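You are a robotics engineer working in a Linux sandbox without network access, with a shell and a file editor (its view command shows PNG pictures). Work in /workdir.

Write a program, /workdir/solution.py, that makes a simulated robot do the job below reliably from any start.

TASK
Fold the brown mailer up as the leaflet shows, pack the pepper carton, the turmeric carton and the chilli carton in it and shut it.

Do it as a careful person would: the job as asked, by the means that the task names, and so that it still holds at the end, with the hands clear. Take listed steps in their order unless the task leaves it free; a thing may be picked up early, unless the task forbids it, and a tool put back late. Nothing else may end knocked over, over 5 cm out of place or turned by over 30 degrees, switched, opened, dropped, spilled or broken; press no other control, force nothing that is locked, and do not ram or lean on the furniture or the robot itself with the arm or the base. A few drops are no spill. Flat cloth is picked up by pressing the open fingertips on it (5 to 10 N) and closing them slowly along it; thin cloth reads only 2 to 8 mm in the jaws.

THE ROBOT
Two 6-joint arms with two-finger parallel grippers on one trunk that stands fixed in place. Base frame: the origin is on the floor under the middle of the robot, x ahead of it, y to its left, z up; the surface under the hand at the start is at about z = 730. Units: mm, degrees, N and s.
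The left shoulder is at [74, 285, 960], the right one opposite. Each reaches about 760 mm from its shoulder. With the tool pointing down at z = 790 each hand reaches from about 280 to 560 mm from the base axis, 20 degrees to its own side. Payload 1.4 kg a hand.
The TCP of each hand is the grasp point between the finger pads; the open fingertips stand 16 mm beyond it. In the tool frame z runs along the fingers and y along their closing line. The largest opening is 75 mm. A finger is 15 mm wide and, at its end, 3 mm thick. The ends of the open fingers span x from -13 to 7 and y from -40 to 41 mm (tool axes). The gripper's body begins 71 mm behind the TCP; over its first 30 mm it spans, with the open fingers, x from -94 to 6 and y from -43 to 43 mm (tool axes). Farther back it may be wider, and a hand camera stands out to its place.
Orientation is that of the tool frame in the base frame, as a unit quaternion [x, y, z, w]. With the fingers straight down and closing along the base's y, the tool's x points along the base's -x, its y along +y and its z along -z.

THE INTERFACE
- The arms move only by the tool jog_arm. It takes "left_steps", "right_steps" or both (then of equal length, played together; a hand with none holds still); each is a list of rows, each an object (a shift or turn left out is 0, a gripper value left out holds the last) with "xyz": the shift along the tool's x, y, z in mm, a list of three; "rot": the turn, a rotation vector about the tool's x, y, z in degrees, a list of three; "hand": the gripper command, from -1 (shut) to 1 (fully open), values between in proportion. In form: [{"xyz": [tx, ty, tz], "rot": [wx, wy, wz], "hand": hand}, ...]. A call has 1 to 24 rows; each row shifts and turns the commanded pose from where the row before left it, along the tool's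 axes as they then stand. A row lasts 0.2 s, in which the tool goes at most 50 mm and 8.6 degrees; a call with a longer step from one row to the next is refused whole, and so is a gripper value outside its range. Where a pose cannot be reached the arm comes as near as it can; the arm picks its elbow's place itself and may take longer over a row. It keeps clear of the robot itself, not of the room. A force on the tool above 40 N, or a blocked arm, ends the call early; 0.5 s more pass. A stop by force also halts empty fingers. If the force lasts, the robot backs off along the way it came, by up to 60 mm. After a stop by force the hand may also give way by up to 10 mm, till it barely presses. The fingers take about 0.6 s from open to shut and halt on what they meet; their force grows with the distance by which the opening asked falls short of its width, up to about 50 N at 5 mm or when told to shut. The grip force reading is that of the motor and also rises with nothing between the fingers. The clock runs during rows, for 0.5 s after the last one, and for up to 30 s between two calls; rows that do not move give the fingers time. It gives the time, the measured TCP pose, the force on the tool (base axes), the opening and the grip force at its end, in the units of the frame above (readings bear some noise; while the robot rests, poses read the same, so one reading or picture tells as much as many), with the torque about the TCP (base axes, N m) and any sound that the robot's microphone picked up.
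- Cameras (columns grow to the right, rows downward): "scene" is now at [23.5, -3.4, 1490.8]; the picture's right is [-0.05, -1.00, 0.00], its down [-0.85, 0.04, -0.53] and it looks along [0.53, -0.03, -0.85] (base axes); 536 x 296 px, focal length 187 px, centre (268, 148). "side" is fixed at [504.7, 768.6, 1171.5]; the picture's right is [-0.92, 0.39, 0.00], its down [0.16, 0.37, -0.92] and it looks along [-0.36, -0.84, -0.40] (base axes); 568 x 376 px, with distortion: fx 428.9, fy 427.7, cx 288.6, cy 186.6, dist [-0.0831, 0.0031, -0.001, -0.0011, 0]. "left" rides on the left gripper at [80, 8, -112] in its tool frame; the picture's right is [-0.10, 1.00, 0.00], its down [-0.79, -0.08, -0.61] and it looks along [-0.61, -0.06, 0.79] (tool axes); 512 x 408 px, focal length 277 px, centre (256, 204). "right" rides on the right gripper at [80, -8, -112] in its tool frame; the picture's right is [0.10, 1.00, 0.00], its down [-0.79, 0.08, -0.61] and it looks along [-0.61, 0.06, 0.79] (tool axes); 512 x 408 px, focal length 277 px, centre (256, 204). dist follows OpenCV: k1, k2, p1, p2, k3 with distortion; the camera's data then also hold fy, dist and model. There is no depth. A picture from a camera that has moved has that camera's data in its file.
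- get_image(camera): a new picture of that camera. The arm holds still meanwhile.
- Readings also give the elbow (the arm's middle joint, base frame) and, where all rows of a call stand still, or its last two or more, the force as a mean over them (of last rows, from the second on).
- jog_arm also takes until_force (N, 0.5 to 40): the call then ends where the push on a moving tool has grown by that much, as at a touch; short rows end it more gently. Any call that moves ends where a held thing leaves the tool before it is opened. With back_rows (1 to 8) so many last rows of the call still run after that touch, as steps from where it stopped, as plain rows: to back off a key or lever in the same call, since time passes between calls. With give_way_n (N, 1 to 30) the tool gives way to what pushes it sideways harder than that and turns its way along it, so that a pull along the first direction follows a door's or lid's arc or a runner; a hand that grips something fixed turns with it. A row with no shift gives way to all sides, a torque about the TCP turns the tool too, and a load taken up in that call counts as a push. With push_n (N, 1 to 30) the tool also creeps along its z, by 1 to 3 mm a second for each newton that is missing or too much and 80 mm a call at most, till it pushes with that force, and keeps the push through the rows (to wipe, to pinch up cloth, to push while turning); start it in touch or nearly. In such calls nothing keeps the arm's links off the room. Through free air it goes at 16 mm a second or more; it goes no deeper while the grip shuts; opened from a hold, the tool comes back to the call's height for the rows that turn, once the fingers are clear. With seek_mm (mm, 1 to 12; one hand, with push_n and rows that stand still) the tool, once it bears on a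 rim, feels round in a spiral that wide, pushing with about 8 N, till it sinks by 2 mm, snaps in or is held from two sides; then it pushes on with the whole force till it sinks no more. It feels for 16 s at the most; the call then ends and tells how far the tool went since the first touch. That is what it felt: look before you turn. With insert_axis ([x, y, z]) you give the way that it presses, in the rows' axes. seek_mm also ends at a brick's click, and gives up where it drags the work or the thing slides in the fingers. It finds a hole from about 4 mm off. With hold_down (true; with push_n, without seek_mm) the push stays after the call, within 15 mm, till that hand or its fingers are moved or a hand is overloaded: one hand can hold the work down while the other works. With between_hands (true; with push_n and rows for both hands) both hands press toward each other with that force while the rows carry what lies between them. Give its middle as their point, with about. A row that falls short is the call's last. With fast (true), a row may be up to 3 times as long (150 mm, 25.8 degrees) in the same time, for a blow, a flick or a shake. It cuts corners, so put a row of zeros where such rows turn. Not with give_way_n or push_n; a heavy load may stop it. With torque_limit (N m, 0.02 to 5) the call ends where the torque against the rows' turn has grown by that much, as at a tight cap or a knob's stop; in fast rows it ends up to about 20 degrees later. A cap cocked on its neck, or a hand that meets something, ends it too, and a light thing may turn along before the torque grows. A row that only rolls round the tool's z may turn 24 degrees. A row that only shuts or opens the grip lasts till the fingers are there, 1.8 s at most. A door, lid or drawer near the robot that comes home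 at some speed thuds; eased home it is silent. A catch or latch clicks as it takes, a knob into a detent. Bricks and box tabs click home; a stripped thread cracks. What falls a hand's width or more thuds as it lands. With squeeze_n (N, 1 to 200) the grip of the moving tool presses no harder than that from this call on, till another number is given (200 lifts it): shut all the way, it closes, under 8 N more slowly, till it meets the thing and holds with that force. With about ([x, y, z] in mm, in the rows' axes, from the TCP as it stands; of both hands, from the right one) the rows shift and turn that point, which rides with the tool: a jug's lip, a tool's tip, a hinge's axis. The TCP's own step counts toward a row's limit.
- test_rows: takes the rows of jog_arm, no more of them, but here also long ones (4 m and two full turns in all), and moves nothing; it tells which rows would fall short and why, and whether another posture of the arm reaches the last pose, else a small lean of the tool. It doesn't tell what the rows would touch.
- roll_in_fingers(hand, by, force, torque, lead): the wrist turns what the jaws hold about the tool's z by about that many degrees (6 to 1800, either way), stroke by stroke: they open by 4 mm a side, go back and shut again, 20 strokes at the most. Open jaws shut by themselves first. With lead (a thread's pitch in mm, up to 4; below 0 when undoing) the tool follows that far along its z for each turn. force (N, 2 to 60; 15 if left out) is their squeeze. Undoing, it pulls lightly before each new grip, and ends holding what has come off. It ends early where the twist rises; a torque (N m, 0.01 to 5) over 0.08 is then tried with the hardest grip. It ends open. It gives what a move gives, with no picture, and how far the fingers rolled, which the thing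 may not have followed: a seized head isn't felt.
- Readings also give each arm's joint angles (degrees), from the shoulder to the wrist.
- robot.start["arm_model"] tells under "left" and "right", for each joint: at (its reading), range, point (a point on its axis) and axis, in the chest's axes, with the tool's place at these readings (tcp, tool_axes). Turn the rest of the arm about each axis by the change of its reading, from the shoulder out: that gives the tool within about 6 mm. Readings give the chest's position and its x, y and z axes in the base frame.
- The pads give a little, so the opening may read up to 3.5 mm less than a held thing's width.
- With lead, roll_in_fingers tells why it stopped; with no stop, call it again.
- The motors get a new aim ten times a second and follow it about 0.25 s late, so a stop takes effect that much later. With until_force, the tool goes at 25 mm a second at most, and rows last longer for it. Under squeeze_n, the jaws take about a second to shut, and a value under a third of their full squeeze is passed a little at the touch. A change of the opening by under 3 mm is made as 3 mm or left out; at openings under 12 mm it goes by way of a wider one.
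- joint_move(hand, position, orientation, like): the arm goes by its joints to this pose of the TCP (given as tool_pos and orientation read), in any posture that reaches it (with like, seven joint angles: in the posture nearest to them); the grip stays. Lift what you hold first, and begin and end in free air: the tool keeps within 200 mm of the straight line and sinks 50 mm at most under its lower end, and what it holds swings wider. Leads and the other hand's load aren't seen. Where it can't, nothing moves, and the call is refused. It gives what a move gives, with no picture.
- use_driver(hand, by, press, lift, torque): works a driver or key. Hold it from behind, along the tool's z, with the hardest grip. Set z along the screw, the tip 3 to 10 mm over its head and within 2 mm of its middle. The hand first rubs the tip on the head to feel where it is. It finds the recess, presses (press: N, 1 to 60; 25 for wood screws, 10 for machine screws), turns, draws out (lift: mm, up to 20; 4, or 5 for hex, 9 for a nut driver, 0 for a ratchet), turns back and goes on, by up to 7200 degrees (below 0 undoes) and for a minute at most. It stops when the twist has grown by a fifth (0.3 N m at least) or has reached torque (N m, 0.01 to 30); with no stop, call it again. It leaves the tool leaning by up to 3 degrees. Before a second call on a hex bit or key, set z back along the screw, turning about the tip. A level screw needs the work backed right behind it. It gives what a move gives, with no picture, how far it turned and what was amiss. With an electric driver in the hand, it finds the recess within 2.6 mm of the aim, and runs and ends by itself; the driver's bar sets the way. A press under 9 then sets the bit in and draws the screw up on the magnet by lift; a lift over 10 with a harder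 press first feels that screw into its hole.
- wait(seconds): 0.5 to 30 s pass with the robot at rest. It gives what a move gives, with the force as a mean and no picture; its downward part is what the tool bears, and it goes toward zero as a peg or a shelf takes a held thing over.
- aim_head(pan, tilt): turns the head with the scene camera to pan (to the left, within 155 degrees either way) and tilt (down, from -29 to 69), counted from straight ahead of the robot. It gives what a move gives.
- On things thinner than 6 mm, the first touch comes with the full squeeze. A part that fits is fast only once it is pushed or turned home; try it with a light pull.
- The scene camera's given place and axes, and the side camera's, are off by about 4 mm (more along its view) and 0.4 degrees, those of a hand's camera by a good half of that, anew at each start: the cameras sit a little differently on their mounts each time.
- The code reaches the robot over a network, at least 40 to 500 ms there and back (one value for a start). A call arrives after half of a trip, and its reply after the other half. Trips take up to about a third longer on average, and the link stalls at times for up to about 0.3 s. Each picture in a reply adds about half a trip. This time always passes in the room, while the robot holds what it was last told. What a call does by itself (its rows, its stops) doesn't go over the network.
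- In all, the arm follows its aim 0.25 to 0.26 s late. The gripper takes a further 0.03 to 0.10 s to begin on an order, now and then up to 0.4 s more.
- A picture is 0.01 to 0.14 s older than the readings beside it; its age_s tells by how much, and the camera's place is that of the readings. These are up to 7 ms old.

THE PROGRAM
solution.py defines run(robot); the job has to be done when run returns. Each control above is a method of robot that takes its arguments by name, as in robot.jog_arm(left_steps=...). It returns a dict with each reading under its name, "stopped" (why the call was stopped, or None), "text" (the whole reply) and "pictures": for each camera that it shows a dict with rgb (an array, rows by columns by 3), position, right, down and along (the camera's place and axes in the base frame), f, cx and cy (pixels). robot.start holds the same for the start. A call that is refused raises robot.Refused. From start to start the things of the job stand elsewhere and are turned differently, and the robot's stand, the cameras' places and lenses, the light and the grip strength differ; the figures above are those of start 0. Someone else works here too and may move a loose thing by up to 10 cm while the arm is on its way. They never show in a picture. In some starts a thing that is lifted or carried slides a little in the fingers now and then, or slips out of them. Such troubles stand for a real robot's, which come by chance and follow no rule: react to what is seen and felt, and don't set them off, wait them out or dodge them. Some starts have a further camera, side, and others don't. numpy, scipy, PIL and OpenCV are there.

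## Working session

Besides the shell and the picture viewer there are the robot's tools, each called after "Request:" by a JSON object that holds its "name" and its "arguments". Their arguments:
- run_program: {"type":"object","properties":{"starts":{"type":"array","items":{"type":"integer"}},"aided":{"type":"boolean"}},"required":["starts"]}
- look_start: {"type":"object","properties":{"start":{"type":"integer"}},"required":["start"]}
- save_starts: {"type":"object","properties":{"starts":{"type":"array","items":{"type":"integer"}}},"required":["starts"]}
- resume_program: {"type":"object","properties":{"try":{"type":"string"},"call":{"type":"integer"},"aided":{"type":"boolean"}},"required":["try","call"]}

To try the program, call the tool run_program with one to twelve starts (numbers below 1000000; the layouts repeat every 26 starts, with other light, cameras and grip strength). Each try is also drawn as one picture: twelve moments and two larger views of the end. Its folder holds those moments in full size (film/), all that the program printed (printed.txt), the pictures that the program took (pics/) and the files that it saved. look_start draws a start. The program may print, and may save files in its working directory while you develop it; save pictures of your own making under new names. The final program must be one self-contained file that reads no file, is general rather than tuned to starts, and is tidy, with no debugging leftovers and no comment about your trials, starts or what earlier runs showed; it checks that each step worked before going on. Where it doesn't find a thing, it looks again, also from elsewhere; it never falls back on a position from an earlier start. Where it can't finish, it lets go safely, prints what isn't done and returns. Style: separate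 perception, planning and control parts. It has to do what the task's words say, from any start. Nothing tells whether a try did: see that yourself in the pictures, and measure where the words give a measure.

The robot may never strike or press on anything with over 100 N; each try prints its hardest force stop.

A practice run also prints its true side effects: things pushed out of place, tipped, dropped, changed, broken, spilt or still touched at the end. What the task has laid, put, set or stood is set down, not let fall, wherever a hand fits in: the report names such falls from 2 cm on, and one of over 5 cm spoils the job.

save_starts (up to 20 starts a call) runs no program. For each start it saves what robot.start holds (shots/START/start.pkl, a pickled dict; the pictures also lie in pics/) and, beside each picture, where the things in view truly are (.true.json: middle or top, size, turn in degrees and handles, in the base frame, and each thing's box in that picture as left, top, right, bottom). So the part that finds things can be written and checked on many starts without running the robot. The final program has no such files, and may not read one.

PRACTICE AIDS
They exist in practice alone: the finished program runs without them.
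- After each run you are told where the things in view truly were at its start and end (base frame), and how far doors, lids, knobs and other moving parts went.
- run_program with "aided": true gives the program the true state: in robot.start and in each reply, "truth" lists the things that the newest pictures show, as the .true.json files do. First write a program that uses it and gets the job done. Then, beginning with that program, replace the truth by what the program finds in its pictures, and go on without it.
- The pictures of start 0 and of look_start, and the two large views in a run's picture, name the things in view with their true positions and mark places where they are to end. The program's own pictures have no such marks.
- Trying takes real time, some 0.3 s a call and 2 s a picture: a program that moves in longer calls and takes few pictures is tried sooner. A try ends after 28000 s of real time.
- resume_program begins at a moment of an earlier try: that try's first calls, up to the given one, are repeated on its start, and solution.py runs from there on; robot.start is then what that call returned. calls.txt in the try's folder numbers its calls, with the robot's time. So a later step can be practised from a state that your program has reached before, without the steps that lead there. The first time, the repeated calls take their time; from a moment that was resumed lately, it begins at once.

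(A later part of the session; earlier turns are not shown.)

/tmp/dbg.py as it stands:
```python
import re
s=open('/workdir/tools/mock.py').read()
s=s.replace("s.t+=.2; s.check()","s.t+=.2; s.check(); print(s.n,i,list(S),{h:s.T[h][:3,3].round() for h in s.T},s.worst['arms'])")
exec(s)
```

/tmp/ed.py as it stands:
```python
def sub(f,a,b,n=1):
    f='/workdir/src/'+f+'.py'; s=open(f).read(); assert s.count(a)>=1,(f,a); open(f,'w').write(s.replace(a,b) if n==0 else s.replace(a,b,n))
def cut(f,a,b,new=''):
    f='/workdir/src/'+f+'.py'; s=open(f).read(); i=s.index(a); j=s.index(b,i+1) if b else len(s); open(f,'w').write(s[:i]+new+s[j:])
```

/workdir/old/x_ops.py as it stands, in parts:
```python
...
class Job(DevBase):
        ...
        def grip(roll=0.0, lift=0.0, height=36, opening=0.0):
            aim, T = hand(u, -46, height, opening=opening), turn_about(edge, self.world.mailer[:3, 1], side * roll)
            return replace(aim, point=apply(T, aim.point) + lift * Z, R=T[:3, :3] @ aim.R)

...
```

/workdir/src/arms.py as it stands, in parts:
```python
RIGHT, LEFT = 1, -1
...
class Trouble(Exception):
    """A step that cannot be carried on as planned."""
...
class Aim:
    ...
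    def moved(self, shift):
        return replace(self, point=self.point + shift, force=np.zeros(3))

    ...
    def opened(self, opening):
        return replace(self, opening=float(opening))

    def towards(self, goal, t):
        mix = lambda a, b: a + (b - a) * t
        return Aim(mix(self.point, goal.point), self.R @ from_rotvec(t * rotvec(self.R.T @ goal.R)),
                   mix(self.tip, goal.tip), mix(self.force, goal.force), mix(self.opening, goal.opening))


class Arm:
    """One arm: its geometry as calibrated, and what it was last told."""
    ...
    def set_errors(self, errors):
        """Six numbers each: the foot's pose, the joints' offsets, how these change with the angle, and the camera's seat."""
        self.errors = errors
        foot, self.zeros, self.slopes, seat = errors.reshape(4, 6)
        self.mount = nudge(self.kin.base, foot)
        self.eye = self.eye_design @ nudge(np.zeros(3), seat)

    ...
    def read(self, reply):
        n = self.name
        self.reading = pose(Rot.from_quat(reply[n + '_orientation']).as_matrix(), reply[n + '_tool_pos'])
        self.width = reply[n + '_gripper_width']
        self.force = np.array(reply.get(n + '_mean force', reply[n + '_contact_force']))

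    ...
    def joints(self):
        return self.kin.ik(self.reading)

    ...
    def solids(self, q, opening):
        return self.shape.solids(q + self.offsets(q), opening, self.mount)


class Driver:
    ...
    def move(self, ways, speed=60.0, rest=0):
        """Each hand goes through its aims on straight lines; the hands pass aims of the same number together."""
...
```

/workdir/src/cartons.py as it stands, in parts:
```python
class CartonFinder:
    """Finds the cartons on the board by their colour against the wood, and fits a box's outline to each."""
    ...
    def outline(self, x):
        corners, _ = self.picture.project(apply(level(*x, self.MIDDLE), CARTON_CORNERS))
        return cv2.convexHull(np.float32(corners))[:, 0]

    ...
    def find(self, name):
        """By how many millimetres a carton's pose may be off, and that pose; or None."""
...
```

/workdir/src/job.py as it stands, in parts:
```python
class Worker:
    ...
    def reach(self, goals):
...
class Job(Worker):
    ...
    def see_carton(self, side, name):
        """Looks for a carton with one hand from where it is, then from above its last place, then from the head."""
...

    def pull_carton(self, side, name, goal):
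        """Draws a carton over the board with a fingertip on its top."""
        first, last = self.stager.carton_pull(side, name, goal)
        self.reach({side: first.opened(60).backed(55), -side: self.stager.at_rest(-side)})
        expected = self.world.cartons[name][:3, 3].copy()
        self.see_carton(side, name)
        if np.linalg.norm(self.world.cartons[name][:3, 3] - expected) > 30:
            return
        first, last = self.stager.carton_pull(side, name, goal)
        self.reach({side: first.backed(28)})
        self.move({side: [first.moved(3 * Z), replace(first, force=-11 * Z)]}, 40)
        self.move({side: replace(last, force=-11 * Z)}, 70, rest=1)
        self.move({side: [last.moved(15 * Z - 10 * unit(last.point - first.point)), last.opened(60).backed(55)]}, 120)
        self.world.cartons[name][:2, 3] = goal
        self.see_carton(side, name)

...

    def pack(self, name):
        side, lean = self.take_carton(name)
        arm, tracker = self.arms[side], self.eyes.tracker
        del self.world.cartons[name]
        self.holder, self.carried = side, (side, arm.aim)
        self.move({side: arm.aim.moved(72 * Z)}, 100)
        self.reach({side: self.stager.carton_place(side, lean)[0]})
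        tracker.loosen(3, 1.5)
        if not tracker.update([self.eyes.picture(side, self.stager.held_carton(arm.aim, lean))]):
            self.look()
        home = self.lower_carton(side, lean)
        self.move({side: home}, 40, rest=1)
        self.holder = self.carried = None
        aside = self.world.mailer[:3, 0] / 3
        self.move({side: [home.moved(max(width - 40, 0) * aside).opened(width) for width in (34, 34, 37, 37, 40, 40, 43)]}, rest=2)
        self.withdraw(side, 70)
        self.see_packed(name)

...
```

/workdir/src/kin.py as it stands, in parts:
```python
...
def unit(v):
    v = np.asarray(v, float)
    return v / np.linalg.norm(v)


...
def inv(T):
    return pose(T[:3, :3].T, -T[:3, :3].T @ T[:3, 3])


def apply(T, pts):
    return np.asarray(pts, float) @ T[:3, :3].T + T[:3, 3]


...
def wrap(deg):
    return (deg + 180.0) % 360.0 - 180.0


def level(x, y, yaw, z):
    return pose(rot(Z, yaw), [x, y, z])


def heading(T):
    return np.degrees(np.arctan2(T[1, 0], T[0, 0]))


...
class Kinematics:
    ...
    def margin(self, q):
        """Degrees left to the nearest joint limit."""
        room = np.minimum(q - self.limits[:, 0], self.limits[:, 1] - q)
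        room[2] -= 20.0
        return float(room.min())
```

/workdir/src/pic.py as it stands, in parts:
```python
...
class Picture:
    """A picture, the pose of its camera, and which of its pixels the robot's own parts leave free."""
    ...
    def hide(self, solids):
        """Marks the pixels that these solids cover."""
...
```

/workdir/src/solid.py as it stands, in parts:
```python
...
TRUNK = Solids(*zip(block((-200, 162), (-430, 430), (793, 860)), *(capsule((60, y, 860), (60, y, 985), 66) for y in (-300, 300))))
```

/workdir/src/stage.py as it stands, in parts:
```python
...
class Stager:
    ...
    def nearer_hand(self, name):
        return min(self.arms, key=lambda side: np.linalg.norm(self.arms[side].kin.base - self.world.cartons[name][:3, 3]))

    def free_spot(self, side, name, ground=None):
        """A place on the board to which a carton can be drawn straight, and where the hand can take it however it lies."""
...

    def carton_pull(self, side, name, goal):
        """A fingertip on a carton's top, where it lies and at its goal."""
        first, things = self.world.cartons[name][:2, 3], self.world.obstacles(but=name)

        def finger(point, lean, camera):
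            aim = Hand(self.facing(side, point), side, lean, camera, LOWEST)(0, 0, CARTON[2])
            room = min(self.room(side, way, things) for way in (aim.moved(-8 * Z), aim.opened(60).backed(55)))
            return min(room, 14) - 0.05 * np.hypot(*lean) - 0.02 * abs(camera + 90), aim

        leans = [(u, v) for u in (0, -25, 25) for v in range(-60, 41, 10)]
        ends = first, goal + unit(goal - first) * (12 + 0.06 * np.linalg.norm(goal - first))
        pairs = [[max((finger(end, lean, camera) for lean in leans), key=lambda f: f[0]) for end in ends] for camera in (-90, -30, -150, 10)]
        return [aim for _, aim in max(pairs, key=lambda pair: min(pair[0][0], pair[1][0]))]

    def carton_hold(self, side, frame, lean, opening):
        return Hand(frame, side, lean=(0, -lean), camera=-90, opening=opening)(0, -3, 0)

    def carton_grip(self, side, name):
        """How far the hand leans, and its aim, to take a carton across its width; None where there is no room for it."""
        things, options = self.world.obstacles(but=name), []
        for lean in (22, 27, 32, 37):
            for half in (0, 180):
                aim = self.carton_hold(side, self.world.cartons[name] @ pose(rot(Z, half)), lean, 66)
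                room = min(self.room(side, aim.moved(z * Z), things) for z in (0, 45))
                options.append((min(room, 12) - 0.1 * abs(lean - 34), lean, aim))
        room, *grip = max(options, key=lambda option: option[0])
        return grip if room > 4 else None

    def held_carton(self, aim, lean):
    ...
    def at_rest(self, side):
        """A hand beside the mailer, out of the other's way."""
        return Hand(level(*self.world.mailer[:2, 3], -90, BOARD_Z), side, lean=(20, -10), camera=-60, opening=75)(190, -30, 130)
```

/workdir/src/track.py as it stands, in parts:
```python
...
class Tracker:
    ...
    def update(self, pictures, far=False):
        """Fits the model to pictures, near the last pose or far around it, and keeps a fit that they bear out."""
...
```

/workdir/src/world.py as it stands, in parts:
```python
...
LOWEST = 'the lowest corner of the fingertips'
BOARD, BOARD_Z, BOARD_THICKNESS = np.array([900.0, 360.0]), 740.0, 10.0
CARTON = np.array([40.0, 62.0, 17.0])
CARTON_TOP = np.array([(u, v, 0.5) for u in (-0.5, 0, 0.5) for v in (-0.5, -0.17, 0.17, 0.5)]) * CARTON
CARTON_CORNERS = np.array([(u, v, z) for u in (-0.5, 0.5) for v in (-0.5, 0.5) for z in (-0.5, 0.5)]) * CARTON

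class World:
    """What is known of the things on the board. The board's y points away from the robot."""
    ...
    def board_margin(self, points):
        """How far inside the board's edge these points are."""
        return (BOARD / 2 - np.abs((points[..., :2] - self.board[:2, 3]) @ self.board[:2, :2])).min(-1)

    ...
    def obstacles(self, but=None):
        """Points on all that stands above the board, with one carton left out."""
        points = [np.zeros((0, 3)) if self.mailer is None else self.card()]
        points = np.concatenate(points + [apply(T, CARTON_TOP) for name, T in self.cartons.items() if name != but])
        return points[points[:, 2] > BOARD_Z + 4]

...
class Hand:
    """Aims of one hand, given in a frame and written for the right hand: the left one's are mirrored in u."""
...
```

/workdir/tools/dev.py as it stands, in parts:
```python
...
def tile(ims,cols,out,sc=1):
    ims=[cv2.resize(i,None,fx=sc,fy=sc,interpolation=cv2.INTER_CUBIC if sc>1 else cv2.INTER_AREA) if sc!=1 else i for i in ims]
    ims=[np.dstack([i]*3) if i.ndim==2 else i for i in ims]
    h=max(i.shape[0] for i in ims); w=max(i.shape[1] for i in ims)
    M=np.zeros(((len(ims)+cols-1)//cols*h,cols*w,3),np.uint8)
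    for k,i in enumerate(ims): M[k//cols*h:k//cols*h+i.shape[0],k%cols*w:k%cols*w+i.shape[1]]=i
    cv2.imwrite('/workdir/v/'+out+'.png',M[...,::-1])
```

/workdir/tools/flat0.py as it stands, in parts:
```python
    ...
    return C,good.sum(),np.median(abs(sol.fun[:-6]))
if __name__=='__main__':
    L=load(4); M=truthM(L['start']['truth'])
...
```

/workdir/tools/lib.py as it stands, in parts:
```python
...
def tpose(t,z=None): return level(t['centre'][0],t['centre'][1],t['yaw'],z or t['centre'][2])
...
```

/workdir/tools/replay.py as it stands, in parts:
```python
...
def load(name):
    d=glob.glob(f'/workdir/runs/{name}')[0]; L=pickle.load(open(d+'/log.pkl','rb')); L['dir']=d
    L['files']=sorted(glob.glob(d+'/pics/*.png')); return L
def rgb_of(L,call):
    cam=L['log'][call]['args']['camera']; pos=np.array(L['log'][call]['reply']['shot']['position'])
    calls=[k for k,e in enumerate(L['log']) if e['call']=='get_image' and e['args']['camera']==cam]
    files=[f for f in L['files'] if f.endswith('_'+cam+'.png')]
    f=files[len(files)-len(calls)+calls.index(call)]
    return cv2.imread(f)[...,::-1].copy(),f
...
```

```bash
cd /workdir; cat tools/mock.py; cat src/route.py; cat tools/tr.sh; nproc
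```

```text
# kinematic mock: plays solution.py (dev build) with perfect perception, reports clearances after each move
import sys,os,copy,pickle,json,glob,time,traceback
sys.path.insert(0,'/workdir/tools')
import numpy as np, geo
from dev import tile
G={'__name__':'sol'}; exec(compile(open('/workdir/solution.py').read(),'solution.py','exec'),G); globals().update({k:v for k,v in G.items() if not k.startswith('__')})
NAMES=[f'f{i}' for i in range(6) for s in 'ab']+['body','motor','cam','rod','j5','l4','j4','fore']
BOARDS={1:(449,53),2:(520,-18),4:(520,-18),11:(484,-14),15:(414,18),19:(449,-18)}
LEVEL=int(os.environ.get('ALL',0))
class Mock:
    class Refused(Exception): pass
    def __init__(s,n=1):
        s.start=pickle.load(open(f'/workdir/shots/{n}/start.pkl','rb')); s.num=n
        T={}
        for f in glob.glob(f'/workdir/shots/{n}/pics/*.true.json'):
            for t in json.load(open(f))['things']: T[t['name']]=t
        s.things=T
        s.T={h:pose(Rot.from_quat(s.start[h+'_orientation']).as_matrix(),s.start[h+'_tool_pos']) for h in ('left','right')}
        s.w={h:75 for h in s.T}; s.t=0; s.n=0; s.worst={}; s.ims=[]; s.tags=[]
    def attach(s,job):
        s.job=job; w=job.world; tr=job.eyes.tracker; P=lambda t,z: level(*t['centre'][:2],t['yaw'],z)
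        def blank(scene):
            b=s.things.get('sample parcel work board'); w.board=P(b,740) if b else level(*BOARDS[s.num],-45,740)
            if w.mailer is None:
                w.mailer=P(s.things['brown mailer'],741)
                for c in ('pepper','turmeric','chilli'): w.cartons[c]=P(s.things[c+' carton'],748.5)
            return True
        def update(pictures,far=False):
            s.t+=1
            for p in pictures:
                if p.arm: tr.fits[p.arm.side]+=1
            return True
        def picture(side=None,carton=None):
            if carton is not None: s.held=1
            s.t+=.5; return type('P',(),{'arm':job.arms.get(side)})
        job.eyes.find_blank=job.eyes.find_mailer=blank; tr.update=update; job.eyes.picture=picture
        def fc(p,names=('pepper','turmeric','chilli'),doubt=0):
            if doubt:
                for k,n in enumerate(names):
                    if n not in w.cartons: w.cartons[n]=w.mailer@pose(p=[job.stager.SLOTS[k][1],6,9])
            return {n:1 for n in names if n in w.cartons}
        job.eyes.find_cartons=fc
        play,stroke=job.driver.play,job.stroke
        def play2(*a):
            play(*a)
            st=[f.name for f in traceback.extract_stack() if f.name not in ('play2','move','ensure','<lambda>','stroke','stroke2','action2')]
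            s.tag='/'.join(st[-2:]); s.pending and s.mark(s.tag)
        def stroke2(side,keys,speed=60.,rest=0):
            s.pending=False
            for k,key in enumerate(keys):
                stroke(side,[key],speed); s.t-=.9*(k>0); s.mark(f'{s.tag}.{k}')
            s.pending=True
        s.pending=True; job.driver.play=play2; job.stroke=stroke2; job.say=lambda t,m=True: print('   ',t)
        G['print']=lambda *a,**k: None if str(a[0]).startswith('==') and not LEVEL else print(*a,**k)
        job.driver.sounds=lambda:'click'
    def low(s,k,v,info):
        if k not in s.worst or v<s.worst[k][0]: s.worst[k]=(v,info)
    def check(s):
        S={}
        for a in s.job.arms.values():
            q=a.kin.ik(s.T[a.name]); S[a.name]=so=a.solids(q,s.w[a.name]); p,r=so.beads()
            room=np.minimum(q-a.kin.limits[:,0],a.kin.limits[:,1]-q); room[2]-=20
            s.low(a.name[0]+'m',room.min(),f'j{room.argmin()+1}')
            s.low(a.name[0]+'plat',(TRUNK.distances(p)-r).min(),'')
            s.low(a.name[0]+'floor',(s.job.world.headroom(p)-r)[so.owner>=10].min(),'')
        p,r=S['left'].beads(); d=S['right'].distances(p)-r; s.low('arms',d.min(),NAMES[d.min(1).argmin()]); s.S=S
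    def mark(s,tag):
        s.check(); w=s.job.world; fr=panel_frames(w.angles); out=''
        for h,so in s.S.items():
            hits=[]
            for n,p in [] if w.mailer is None else [(n,apply(w.mailer@fr[n],p)) for n,p in PANEL_POINTS.items()]+[(n,apply(T,CARTON_TOP)) for n,T in w.cartons.items()]:
                P=p[p[:,2]>745]
                if len(P):
                    d=so.distances(P).min(1)
                    if d.min()<5: hits.append(f'{n}:{NAMES[d.argmin()]}:{d.min():.0f}')
            if hits: out+=f' {h[0]}[{" ".join(hits)}]'
        lim={'m':4,'plat':9,'floor':-1,'arms':18}
        bad=' '.join(f'{k}={v[0]:.0f}{v[1]}' for k,v in s.worst.items() if v[0]<lim[k if k=='arms' else k[1:]])
        rep=bad==getattr(s,'bad',''); s.bad=bad
        if (bad and not rep) or (out and LEVEL) or LEVEL>1: print(f'{s.t:4.0f}s {tag:14s}',out if LEVEL else '','  !!'+bad if bad else '')
        s.worst={}
        if any(a in tag for a in sys.argv[1:]):
            hands={a.name:(a.pose_at(a.kin.ik(s.T[a.name])),s.w[a.name]) for a in s.job.arms.values()}
            for eye in json.loads(os.environ.get('EYES','[[60,-520,330],[520,160,300]]')):
                s.ims.append(geo.scene(w.mailer,w.angles,hands,eye,tag,620,size=(480,400)))
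    def reply(s):
        s.n+=1
        r=dict(time=s.t,stopped=None,text='')
        for h in s.T:
            r[h+'_tool_pos']=s.T[h][:3,3].tolist(); r[h+'_orientation']=Rot.from_matrix(s.T[h][:3,:3]).as_quat().tolist()
            r[h+'_contact_force']=[0,0,4.]; r[h+'_gripper_width']=38.2 if abs(s.w[h]-30)<.1 and any(f.name in ('take_carton','pack') for f in traceback.extract_stack()) else max(s.w[h],1.2)
        return r
    def jog_arm(s,left_steps=None,right_steps=None,**k):
        S={h:v for h,v in (('left',left_steps),('right',right_steps)) if v}
        for i in range(len(next(iter(S.values())))):
            for h,v in S.items():
                assert np.linalg.norm(v[i]['xyz'])<=50 and np.linalg.norm(v[i]['rot'])<=8.6
                s.T[h]=s.T[h]@pose(from_rotvec(v[i].get('rot',[0,0,0])),v[i].get('xyz',[0,0,0]))
                if 'hand' in v[i]: s.w[h]=(v[i]['hand']+1)*37.5
            s.t+=.2; s.check()
        s.t+=.9
        return s.reply()
    def wait(s,seconds): s.t+=seconds; return s.reply()
    def aim_head(s,**k): return s.reply()
os.chdir('/tmp')
for n in os.environ.get('START','1').split(','):
    m=Mock(int(n)); t0=time.time(); print('######## start',n)
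    G['run'](m); print('cpu',round(time.time()-t0))
    if m.ims: tile(m.ims,4,'m')


class Router:
    """Finds ways through free air, past the things on the board and the other arm."""
    ROOM = 14.0

    def __init__(self, arms, world):
        self.arms, self.world = arms, world

    def clearance(self, solids, things, other):
        """How far an arm is from the board and the things on it, and from the rest of the robot."""
        points, radii = solids.beads()
        room = min((self.world.headroom(points) - radii).min(), solids.distances(things).min(initial=99))
        return np.array([room, min((part.distances(points) - radii).min() for part in (TRUNK, other)) - 6])

    def steps(self, arm, stations):
        """Joint angles and openings along straight lines in joint space, a row apart."""
        path = []
        for (q0, w0), (q1, w1) in zip(stations, stations[1:]):
            poses = [arm.kin.fk(q0 + (q1 - q0) * t) for t in np.linspace(0, 1, 5)]
            D = [inv(a) @ b for a, b in zip(poses, poses[1:])]
            rows = max(max(np.linalg.norm(d[:3, 3]) / 36, np.linalg.norm(rotvec(d[:3, :3])) / 8.0) for d in D) * 4
            rows = max(1, int(np.ceil(max(rows, np.abs(q1 - q0).max() / 12, abs(w1 - w0) / 25))))
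            path += [(q0 + (q1 - q0) * t, w0 + (w1 - w0) * t) for t in np.arange(1, rows + 1) / rows]
        return path

    def candidates(self, arm, goal):
        start = arm.aim.moved(np.zeros(3))
        for height in (0, 45, 80, 125, 175, 235):
            for aside in (0, 70, 150):
                vias = []
                for aim in (start, goal):
                    lift = max(0.0, BOARD_Z + height - aim.point[2])
                    vias.append([aim.moved(lift * Z), aim.moved(lift * Z - arm.side * aside * Y)][:2 if aside else 1])
                stations = [(arm.solve(a), a.opening) for a in [start] + vias[0] + vias[1][::-1] + [goal]]
                stations = stations[:1] + [s for s in stations[1:-1] if arm.kin.margin(s[0]) > 1] + stations[-1:]
                stations = [s for k, s in enumerate(stations) if k == 0 or np.abs(s[0] - stations[k - 1][0]).max() > 0.01 or s[1] != stations[k - 1][1]]
                yield self.steps(arm, stations) or stations

    def way(self, side, goal, other_aim):
        """The shortest free path of one arm to an aim, and how far its clearance falls short."""
        arm, mate = self.arms[side], self.arms[-side]
        if arm.margin(goal) < 0:
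            raise NoWay(f'the {arm.name} hand does not reach {goal.point.round()}')
        things, other = self.world.obstacles(), mate.solids(mate.solve(other_aim), other_aim.opening)
        gap = lambda q, w: self.clearance(arm.solids(q, w), things, other)
        first = (arm.solve(arm.aim.moved(np.zeros(3))), arm.aim.opening)
        last = (arm.solve(goal), goal.opening)
        ends = [(first[0], gap(*first)), (last[0], np.maximum(gap(*last), [-99, 8]))]
        needed = lambda q: np.minimum(self.ROOM, np.minimum(*[g - 1 + 0.5 * np.abs(q - end).max() for end, g in ends]))
        best = None
        for path in sorted(self.candidates(arm, goal), key=len):
            short = 0.0
            for (q0, w0), (q1, w1) in zip([first] + path, path):
                short = max([short] + [max(needed(q) - gap(q, max(w0, w1))) for q in ((q0 + q1) / 2, q1)])
                if best and short >= best[1]:
                    break
            if best is None or short < best[1]:
                best = (path, short)
            if short <= 0:
                break
        return best

    def together(self, paths):
        """Whether both arms keep apart when they run their paths at once."""
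        at = lambda s, k: self.arms[s].solids(*paths[s][min(k, len(paths[s]) - 1)])
        gaps = []
        for k in range(max(map(len, paths.values()))):
            points, radii = at(LEFT, k).beads()
            gaps.append((at(RIGHT, k).distances(points) - radii).min())
        return min(gaps) > min(30.0, gaps[0] - 1, gaps[-1] - 1)

    def plan(self, goals):
        """A list of moves, each with the paths of one arm or both."""
        if len(goals) == 1:
            (side, goal), = goals.items()
            options = [{side: self.way(side, goal, self.arms[-side].aim)}]
        else:
            options = []
            for s in goals:
                options.append({s: self.way(s, goals[s], self.arms[-s].aim), -s: self.way(-s, goals[-s], goals[s])})
                if max(short for _, short in options[-1].values()) <= 0:
                    break
        worst = lambda option: max(short for _, short in option.values())
        option = min(options, key=worst)
        if worst(option) > self.ROOM - 4:
            raise NoWay(f'no free way ({worst(option):.0f} mm short)')
        paths = {s: path for s, (path, _) in option.items()}
        return [paths] if len(paths) == 2 and self.together(paths) else [{s: p} for s, p in paths.items()]
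#!/bin/bash
# tr.sh run from-pattern [lines]
grep -v "reach M[-0-9,]*\( tilt[0-9]*\)\?$" /workdir/runs/$1/trace.txt | sed -n "/$2/,\$p" | sed 's/action2\///' | cut -c1-${W:-190} | head -${3:-40}
2
```

```bash
cd /workdir/tools; cat > /tmp/p1.py <<'E'
from ed import *
cut('stage','    def carton_pull(self','    def carton_hold(','''    def carton_pull(self, side, name, goal):
        """The first and last aims of a pull, and where it leaves the carton.

        Two fingertips rake it along from behind. Farther off one hooks it, or else presses on its top, for a short way."""
        carton, things = self.world.cartons[name], self.world.obstacles(but=name)
        way = goal - carton[:2, 3]
        frame = level(*carton[:2, 3], np.degrees(np.arctan2(way[1], way[0])) + 90, BOARD_Z)
        rim = apply(inv(frame) @ carton, CARTON_RIM)
        rake, hook = (rim[np.abs(rim[:, 0]) < half, 1].max() for half in (25, 12))
        whole, short = np.linalg.norm(way), min(np.linalg.norm(way), 75)
        steep, flat = [(0, v) for v in range(-50, 51, 10)], list(product(range(-48, 49, 12), range(-60, 37, 6)))

        def finger(v, z, opening, camera, leans):
            aims = [(Hand(frame, side, lean, camera, LOWEST, opening)(0, v, z), np.hypot(*lean)) for lean in leans if np.hypot(*lean) < 66]
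            aims = [(aim, lean) for aim, lean in aims if self.arms[side].margin(aim) > 3]
            room = lambda aim: min(self.room(side, at, things) for at in (aim, aim.moved(30 * Z), aim.opened(60).moved(50 * Z)))
            return max(((min(room(aim), 14) - 0.06 * lean, aim) for aim, lean in aims), key=lambda f: f[0], default=(-99, None))

        for behind, z, length, opening, cameras, leans in ((rake + 14, 6, whole, 28, (-90, 90), steep), (hook + 16, 6, short, 0, (0, 180), flat),
                                                           (hook + 9, 9, short, 0, (0, 180), flat), (0, 17, short, 0, (0, 180, -90), flat)):
            pairs = [[finger(v, z, opening, camera, leans) for v in (behind, min(behind, 22) - length)] for camera in cameras]
            (first_room, first), (last_room, last) = max(pairs, key=lambda pair: min(pair[0][0], pair[1][0]))
            if min(first_room, last_room) > 1:
                push = Z * (0 if behind else -11)
                return replace(first, force=push), replace(last, force=push), carton[:2, 3] + length * unit(way)
        raise Trouble(f'the {name} carton is out of reach')

''')
sub('world','''CARTON_CORNERS =''','''CARTON_RIM = np.array([(u, v, 0) for u, v in product(np.linspace(-0.5, 0.5, 21), repeat=2) if max(abs(u), abs(v)) == 0.5]) * CARTON
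CARTON_CORNERS =''')
E
python3 /tmp/p1.py; cat ed.py; cat dbg.py; cd ..; sed -n 1,20p src/kin.py
```

```text
def sub(f,a,b,n=1):
    f='/workdir/src/'+f+'.py'; s=open(f).read(); assert s.count(a)>=1,(f,a); open(f,'w').write(s.replace(a,b) if n==0 else s.replace(a,b,n))
def cut(f,a,b,new=''):
    f='/workdir/src/'+f+'.py'; s=open(f).read(); i=s.index(a); j=s.index(b,i+1) if b else len(s); open(f,'w').write(s[:i]+new+s[j:])
from lib import *
class R:
    def __init__(s,n): s.start=pickle.load(open(f'/workdir/shots/{n}/start.pkl','rb'))
BOARDS={1:(449,53),2:(520,-18),4:(520,-18),11:(484,-14),15:(414,18),19:(449,-18)}
def job_at(n):
    job=Job(R(n)); T={}
    for f in glob.glob(f'/workdir/shots/{n}/pics/*.true.json'):
        for t in json.load(open(f))['things']: T[t['name']]=t
    w=job.world; b=T.get('sample parcel work board'); w.board=tpose(b,740) if b else level(*BOARDS[n],-45,740)
    w.mailer=tpose(T['brown mailer'],741)
    for c in ('pepper','turmeric','chilli'): w.cartons[c]=tpose(T[c+' carton'],748.5)
    return job
NAMES=[f'f{i}' for i in range(6) for s in 'ab']+['body','motor','cam','rod','j5','l4','j4','fore']
def report(job,side,aim,other=None):
    arm=job.arms[side]; q=arm.solve(aim); so=arm.solids(q,aim.opening); p,r=so.beads()
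    d=(TRUNK.distances(p)-r).min(0); h=job.world.headroom(p)-r; h[so.owner<6]=99
    s=f'{arm.name} {aim.point} q{q.round()} m{arm.kin.margin(q):.0f} plat {d.min():.0f}{NAMES[so.owner[d.argmin()]]} floor {h.min():.0f}{NAMES[so.owner[h.argmin()]]}'
    if other is not None:
        o=job.arms[-side]; D=o.solids(o.solve(other),other.opening).distances(p)-r; i,j=np.unravel_index(D.argmin(),D.shape); s+=f' arms {D.min():.0f} {NAMES[so.owner[j]]}-{NAMES[i]}'
    print(s)
from contextlib import suppress
from copy import copy
from dataclasses import dataclass, field, replace
from itertools import product

import cv2
import numpy as np
from scipy.spatial import cKDTree
from scipy.spatial.transform import Rotation as Rot


def unit(v):
    v = np.asarray(v, float)
    return v / np.linalg.norm(v)


def rot(axis, deg):
    return cv2.Rodrigues(unit(axis) * np.radians(deg))[0]
```

```bash
cd /workdir/tools; cat > /tmp/p2.py <<'E'
from ed import *
cut('job','    def pull_carton(self','    def pack(self','''    def still_there(self, side, name):
        expected = self.world.cartons[name][:3, 3].copy()
        self.see_carton(side, name)
        return np.linalg.norm(self.world.cartons[name][:3, 3] - expected) < 25

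    def pull_carton(self, side, name, goal):
        """Draws a carton over the board towards a goal."""
        first, *_ = self.stager.carton_pull(side, name, goal)
        self.reach({side: first.opened(60).moved(50 * Z), -side: self.stager.at_rest(-side)})
        if not self.still_there(side, name):
            return
        first, last, end = self.stager.carton_pull(side, name, goal)
        self.reach({side: first.moved(30 * Z)})
        self.move({side: first}, 50, rest=1)
        self.move({side: [first.towards(last, 0.2)]}, 40)
        self.move({side: last}, 70, rest=1)
        off = last.moved(6 * unit(first.point - last.point))
        self.move({side: [off.moved(8 * Z), off.moved(30 * Z), off.opened(60).moved(50 * Z)]}, 100)
        self.world.cartons[name][:2, 3] = end
        self.see_carton(side, name)

    def take_carton(self, name):
        """Grips a carton across its width, after drawing it to where that can be done. Gives the hand and its lean."""
        if name not in self.world.cartons:
            self.see_carton(RIGHT, name)
        for _ in range(7):
            side = self.stager.nearer_hand(name)
            self.reach({-side: self.stager.at_rest(-side)})
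            if not (grip := self.stager.carton_grip(side, name)):
                self.pull_carton(side, name, self.stager.free_spot(side, name))
                continue
            self.reach({side: grip[1].moved(45 * Z)})
            if self.still_there(side, name) and (grip := self.stager.carton_grip(side, name)):
                lean, aim = grip
                self.reach({side: aim.moved(25 * Z)})
                self.move({side: [aim, aim.opened(30)]}, rest=2)
                if abs(self.arms[side].width - 38.5) > 3:
                    raise Trouble(f'the {name} carton is not between the fingers')
                return side, lean
        raise Trouble(f'the {name} carton cannot be taken')

''')
E
python3 /tmp/p2.py; cat lib.py; cat replay.py; ls /workdir/shots/3/pics | head -20; ls /workdir/tools
```

```text
import sys,pickle,glob,json,time,os
sys.path.insert(0,'/workdir/tools')
from dev import tile
for _f in ('kin','blank','solid','arms','world','pic','track','cartons','route','stage','strokes','job'):
    if os.path.exists(f'/workdir/src/{_f}.py'): exec(compile(open(f'/workdir/src/{_f}.py').read(),_f,'exec'),globals())
np.set_printoptions(suppress=True,precision=1,linewidth=170)
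TRUE_NAMES = {'front wall': 'front', 'back wall': 'back', 'lid': 'lid', 'tuck flap': 'tuck'}
for _s in ('left', 'right'):
    for _a, _b in (('front ear', 'fear'), ('back ear', 'bear'), ('lid wing', 'wing'), ('outer wall', 'outer'), ('wall top', 'top'), ('inner wall', 'inner')):
        TRUE_NAMES[f'{_s} {_a}'] = _b + _s[0].upper()
def shots(name):
    """yields (camera, shot, last reply with readings, things so far, fresh names)"""
    L=pickle.load(open(glob.glob(f'/workdir/runs/{name}/log.pkl')[0],'rb')); st=L['start']; last=st
    things={t['name']:t for t in st.get('truth') or []}; out=[]
    for e in L['log']:
        r=e['reply']
        if 'time' in r: last=r
        things={**things,**{t['name']:t for t in r.get('truth') or []}}
        if e['call']=='get_image': out.append((e['args']['camera'],r['pictures'][e['args']['camera']],last,things,{t['name'] for t in r.get('truth') or []}))
    return st,out
def tpose(t,z=None): return level(t['centre'][0],t['centre'][1],t['yaw'],z or t['centre'][2])
def tangles(things): return {TRUE_NAMES[n[13:]]:t['now'] for n,t in things.items() if 'now' in t and n[13:] in TRUE_NAMES}
def perr(A,B): D=inv(B)@A; return np.r_[D[:2,3],wrap(heading(D))]
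def draw(shot,seen,pic=None,text=''):
    im=shot['rgb'].copy()
    if pic is not None: im=(im*(.5+.5*pic.free[...,None])).astype(np.uint8)
    if len(seen.index):
        for p,n,s in zip(seen.pixels,seen.normals,seen.support()):
            d=np.array([-n[1],n[0]])*4
            cv2.line(im,tuple(np.int32((p-d)*16)),tuple(np.int32((p+d)*16)),(0,0,255) if s>.4 else (255,0,0),1,cv2.LINE_AA,4)
    cv2.putText(im,text,(4,14),0,.45,(255,255,255),1,cv2.LINE_AA)
    return im
# offline replay of the looks of a dev run
from lib import *
class FakeRobot:
    def __init__(s,start): s.start=start
def load(name):
    d=glob.glob(f'/workdir/runs/{name}')[0]; L=pickle.load(open(d+'/log.pkl','rb')); L['dir']=d
    L['files']=sorted(glob.glob(d+'/pics/*.png')); return L
def rgb_of(L,call):
    cam=L['log'][call]['args']['camera']; pos=np.array(L['log'][call]['reply']['shot']['position'])
    calls=[k for k,e in enumerate(L['log']) if e['call']=='get_image' and e['args']['camera']==cam]
    files=[f for f in L['files'] if f.endswith('_'+cam+'.png')]
    f=files[len(files)-len(calls)+calls.index(call)]
    return cv2.imread(f)[...,::-1].copy(),f
def setup(L,k):
    look=L['looks'][k]; st=look['state']; world=World(); world.__dict__.update(pickle.loads(pickle.dumps(st['world'])))
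    arms={s:Arm(s,L['start']) for s in (RIGHT,LEFT)}
    for s,(command,aim,opening,errors,reading,width) in st['arms'].items():
        a=arms[s]; a.set_errors(errors); a.command,a.aim,a.sent_opening,a.reading,a.width=command,Aim(**aim),opening,reading,width
    tr=Tracker(arms,world); tr.cov=st['cov'].copy(); tr.fits=dict(st['fits']); pics=[]
    for call,side,readings in look['pictures']:
        for s,(r,w) in readings.items(): arms[s].reading,arms[s].width=r,w
        rgb,f=rgb_of(L,call); shot=dict(L['log'][call]['reply']['shot'],rgb=rgb)
        p=Picture(shot,arms.get(side)); p.hide(TRUNK); p.shot=shot; p.file=f
        for o in arms.values(): p.hide(o.solids(o.joints(),o.width))
        pics.append(p)
    return tr,world,pics,look
def show(tr,pics,name='r',cols=2):
    ims=[]
    for p in pics:
        seen=[s for s in tr.sightings if s.picture is p]
        ims.append(draw(p.shot,seen[0],p,f'{tr.share:.2f}') if seen else p.shot['rgb'])
    tile(ims,cols,name)
000_left.json
000_left.png
000_left.true.json
000_right.json
000_right.png
000_right.true.json
000_scene.json
000_scene.png
000_scene.true.json
000_side.json
000_side.png
000_side.true.json
ang.py
box.py
cal0.py
cal1.py
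dbg.py
dev.py
ed.py
flat0.py
fric.py
geo.py
last.sh
lay.py
lib.py
mk.sh
mock.py
opt.py
replay.py
stiff.py
t_flat.py
t_fold.py
t_hunt.py
tr.sh
up.py
```

```bash
cd /workdir/tools; cat > t_cart.py <<'E'
from replay import *
def pictures(name):
    L=load(name); log=L['log']; last=L['start']; things={}
    firsts=[(lk['pictures'][0][0],k) for k,lk in enumerate(L['looks'])]
    for c,e in enumerate(log):
        r=e['reply']
        if 'time' in r: last=r
        things.update({t['name']:t for t in r.get('truth') or []})
        if e['call']!='get_image' or e['args']['camera']=='scene': continue
        if any(c==p[0] for lk in L['looks'] for p in lk['pictures']): continue
        later=[k for f,k in firsts if f>c] or [len(firsts)-1]
        st=L['looks'][later[0]]['state']; world=World(); world.__dict__.update(pickle.loads(pickle.dumps(st['world'])))
        arms={s:Arm(s,L['start']) for s in (RIGHT,LEFT)}
        for s,v in st['arms'].items(): arms[s].set_errors(v[3]); arms[s].read(last)
        rgb,f=rgb_of(L,c); side=RIGHT if e['args']['camera']=='right' else LEFT
        p=Picture(dict(r['shot'],rgb=rgb),arms[side]); p.hide(TRUNK); p.rgb0=rgb
        for o in arms.values(): p.hide(o.solids(o.joints(),o.width))
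        yield c,p,world,{t['name'][:-7]:tpose(t,748.5) for t in r.get('truth') or [] if t['name'].endswith(' carton')}
if __name__=='__main__':
  ims=[]
  for name in sys.argv[1:]:
    for c,p,world,T in pictures(name):
        F=CartonFinder(p,world); out=''; im=p.rgb0.copy()
        for n,t in T.items():
            if world.board_margin(t[:3,3])>75 or np.linalg.norm(p.camera[:3,3]-t[:3,3])>400: continue
            s=F.find(n)
            out+=f' {n} m{world.board_margin(t[:3,3]):.0f} '+(f'~{s[0]:.1f} {np.r_[(s[1]-t)[:2,3],wrap(2*heading(inv(t)@s[1]))/2]}' if s else 'none')
            if s: cv2.polylines(im,[np.int32(F.outline([*s[1][:2,3],heading(s[1])]))],True,(255,255,255),1)
        if out: print(name,c,out); ims.append(im)
  tile(ims[:12],4,'r')
E
python3 t_cart.py 044_start3 044_start5 044_start8 044_start20 044_start10 044_start7 | cut -c1-170 | head -70
```

```text
044_start3 17  pepper m62 ~0.7 [3.4 5.8 0.5]
044_start3 197  pepper m61 ~0.7 [-8.   0.6  2. ]
044_start3 214  turmeric m18 ~7.6 [-8.1  0.5  1. ]
044_start3 216  turmeric m18 ~6.1 [-5.1  1.7  1. ]
044_start3 218  turmeric m18 ~7.2 [-9.2  1.   0.2]
044_start3 226  turmeric m18 ~8.4 [-8.4 -1.8  0.2]
044_start3 228  turmeric m18 ~5.8 [-4.4  1.7  0.2]
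044_start3 231  turmeric m18 ~8.3 [-7.8 -1.7  1. ]
044_start3 233  turmeric m18 ~5.6 [-4.2  1.8  1. ]
044_start3 236  turmeric m18 ~7.8 [-7.8 -0.8  0.2]
044_start3 238  turmeric m18 ~5.2 [-3.6  1.8  1. ]
044_start3 241  turmeric m18 ~8.4 [-7.9 -2.1  0.2]
044_start3 243  turmeric m18 ~5.4 [-3.5  1.4  1. ]
044_start3 246  turmeric m18 ~8.4 [-8.  -1.9  0.2]
044_start3 248  turmeric m18 ~5.6 [-3.7  1.5  1. ]
044_start3 259  turmeric m18 ~6.4 [-6.   0.4  0.2]
044_start3 261  turmeric m18 ~4.1 [-1.3  2.1  1. ]
044_start3 264  turmeric m18 ~7.9 [-7.2 -1.5  0.2]
044_start3 266  turmeric m18 ~5.4 [-3.8  1.5  1. ]
044_start3 269  turmeric m18 ~8.2 [-7.7 -1.9  1. ]
044_start3 271  turmeric m18 ~6.2 [-5.2  1.8  0.2]
044_start3 273  turmeric m18 ~6.7 [-8.1  1.1 -0.5]
044_start3 281  turmeric m18 ~7.3 [-7.2 -0.8  0.2]
044_start3 283  turmeric m18 ~5.0 [-3.2  1.7  1. ]
044_start3 286  turmeric m18 ~8.1 [-7.2 -1.7  0.2]
044_start3 288  turmeric m18 ~5.6 [-3.9  1.4  1. ]
044_start3 291  turmeric m18 ~8.1 [-7.4 -1.6  0.2]
044_start3 293  turmeric m18 ~5.6 [-4.2  1.7  0.2]
044_start5 17  pepper m71 ~0.8 [-0.1  5.5 -0.2]
044_start5 197  pepper m71 ~0.7 [ 0.   8.2 -0.2]
044_start5 214  turmeric m57 ~0.7 [-0.4  4.3  0.5]
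044_start8 235  pepper m57 ~0.8 [-2.   2.7 -0.5]
044_start8 238  pepper m57 ~0.7 [-1.1  2.7 -0.5]
044_start8 277  pepper m49 ~1.4 [ 8.8 -7.3 38.7]
044_start8 280  pepper m49 ~11.2 [15.6  2.2 70.2]
044_start8 282  pepper m49 ~6.6 [14.7  0.5 54.5]
044_start8 284  pepper m49 ~14.5 [24.1  8.8 65. ]
044_start8 286  pepper m49 ~3.9 [ 1.2  0.4 41. ]
044_start8 299  pepper m59 ~0.8 [-0.1 -0.2 -1.5]
044_start8 302  pepper m59 ~0.8 [ 1.1 -1.7 -1.5]
044_start20 202  turmeric m44 ~0.8 [1.2 1.3 0.2]
044_start20 205  turmeric m44 ~0.7 [ 1.1 -3.4  0.2]
044_start10 12  turmeric m72 ~0.8 [5.6 5.7 1. ]
044_start7 17  pepper m60 ~0.8 [ 5.7 -1.9 -0.2]
044_start7 19  turmeric m34 none
044_start7 191  pepper m60 ~0.7 [ 3.5 -2.2 -0.2]
044_start7 208  turmeric m35 ~0.7 [-0.6 -9.1 -1.2]
```

```bash
cd /workdir/tools; python3 t_cart.py 044_start8 >/dev/null; W=200 ./tr.sh 044_start8 "packing the pepper" 70 | grep -v "^#[0-9]* [0-9]*s look" | head -50
```

```text
#228 519s == packing the pepper carton
#231 531s cartons pepper ~1 at[241. 242.] d[-5.5  1.  -1. ]
#233 536s take_carton/pull_carton M361,162,-85 |l [  91 -118   15] F[ 0 -0  8] w0
#234 541s take_carton/pull_carton M395,179,-110 innerL=65 outerL=40 |l [247  12  16] F[-3 -3  7] w0
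#235 542s take_carton/pull_carton M395,179,-110 |l [256  24  72] F[ 1  2 -1] w60
#236 542s cartons pepper ~1 at[348. 400.] d[-2.   2.7 -0.5]
#239 546s cartons pepper ~1 at[348. 400.] d[-1.1  2.7 -0.5]
#241 552s pack/take_carton M395,179,-110 |l [245   3  11] F[-0 -1  1] w36
#242 554s pack M395,179,-110 |l [243   3  84] F[ 1  0 -2] w35
#250 586s pack/lower_carton M414,173,-110 back=89 |l [46 16 20] F[-2 -3 12] w35
#251 588s pack/lower_carton M407,173,-106 |l [43 -1 80] F[-0 -1 -1] w35
#253 591s pack/lower_carton M425,166,-103 |l [44 14 18] F[-0 -2 12] w35
#254 593s pack/lower_carton M419,167,-99 |l [41  1 81] F[-1 -0 -2] w35
#256 597s pack/lower_carton M435,163,-99 |l [50 13 20] F[-0 -2  8] w35
#257 599s pack/lower_carton M425,167,-98 |l [48 -0 82] F[ 0 -1 -2] w35
#257 599s TROUBLE the carton does not go down
#258 601s clear_hands/reach M391,297,-96 innerL=59 outerL=37
#259 604s recover/clear_hands M390,297,-100 tilt1 innerL=64 topL=9 outerL=32 front=87 |l [ 199 -108   62] F[1 0 5] w35 HEARD crack
#260 606s withdraw/shift M390,297,-100 outerL=36 front=74 |l [ 190 -137  102] F[ 1  1 -2] w45
#261 607s clear_hands/shift M390,297,-100 |r [ 66   5 104] F[ 0  0 -3] w75
#262 609s clear_hands/shift M390,297,-100 |l [ 218 -145  200] F[-2 -0 -0] w45
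#271 627s == packing the pepper carton
#272 627s cartons pepper ~18 at[353. 406.] d[  0.8  45.4 -62.5]
#278 644s cartons pepper ~1 at[353. 406.] d[ 8.9 -7.5 38.7]
#281 660s cartons
#283 665s cartons pepper ~8 at[353. 406.] d[13.4  7.7 56. ]
#285 668s cartons pepper ~15 at[353. 406.] d[23.2 12.2 66.5]
#287 671s cartons pepper ~4 at[353. 406.] d[ 0.6  0.1 41. ]
#288 677s pull_carton/reach M394,294,-100 outerL=29
#289 679s take_carton/pull_carton M405,285,-98 outerL=-0 |l [107 -64  14] F[ 0 -2 12] w0
#290 684s take_carton/pull_carton M480,90,-133 tilt1 fearL=90 back=87 |l [-59 135  13] F[ 8 -7 27] w0
#291 686s take_carton/pull_carton M490,76,-135 outerL=5 |l [-84 159  59] F[ 1 -1 -2] w60
#292 686s cartons pepper ~2 at[534. 182.] d[6.2 6.4 4. ]
#295 694s cartons pepper ~1 at[534. 182.] d[ 0.4 -2.  -2. ]
#297 700s take_carton/pull_carton M489,76,-135 tilt2 outerL=2 fearL=101 |l [-85 153  13] F[ 0 -3 21] w0
#298 702s take_carton/pull_carton M502,102,-130 tilt2 fearL=95 front=71 |l [-50 149  12] F[-7 -1 25] w0
#299 704s take_carton/pull_carton M498,105,-128 innerL=60 topL=7 outerL=7 fearL=91 front=68 back=85 |l [-32 150  60] F[-0 -3 -2] w60
#300 704s cartons pepper ~1 at[529. 217.] d[-0.1 -0.4 -1.5]
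#303 708s cartons pepper ~1 at[529. 217.] d[ 1.1 -1.8 -1.5]
#305 713s take_carton/pull_carton M498,103,-127 tilt2 outerL=2 fearL=103 |l [-52 141  14] F[-1  1 21] w0
#306 715s take_carton/pull_carton M486,85,-132 fearL=105 back=82 |l [-78 144  15] F[ 5 -1 17] w0
#307 716s take_carton/pull_carton M480,67,-129 outerL=7 fearL=94 back=80 |l [-94 151  39] F[ 2 -6  0] w40
#307 716s TROUBLE left hand out of reach, approached as far as the arm can
#308 718s withdraw/shift M480,67,-129 fearL=91 |l [-95 154  90] F[ 0 -5 -1] w45
#309 720s clear_hands/shift M480,67,-129 |r [208   8 196] F[-0  1 -2] w75
#310 721s clear_hands/shift M480,67,-129 |l [-84 156 134] F[ 0 -3 -1] w45
#315 732s withdraw/shift M480,67,-129 |r [188 -71 280] F[ 5 -1 -3] w75
#321 745s withdraw/shift M480,67,-129 |r [ 440 -741  272] F[-1 -1 -3] w75
#322 746s withdraw/shift M480,67,-129 |l [39 52 15] F[-0 -6 -3] w75
```

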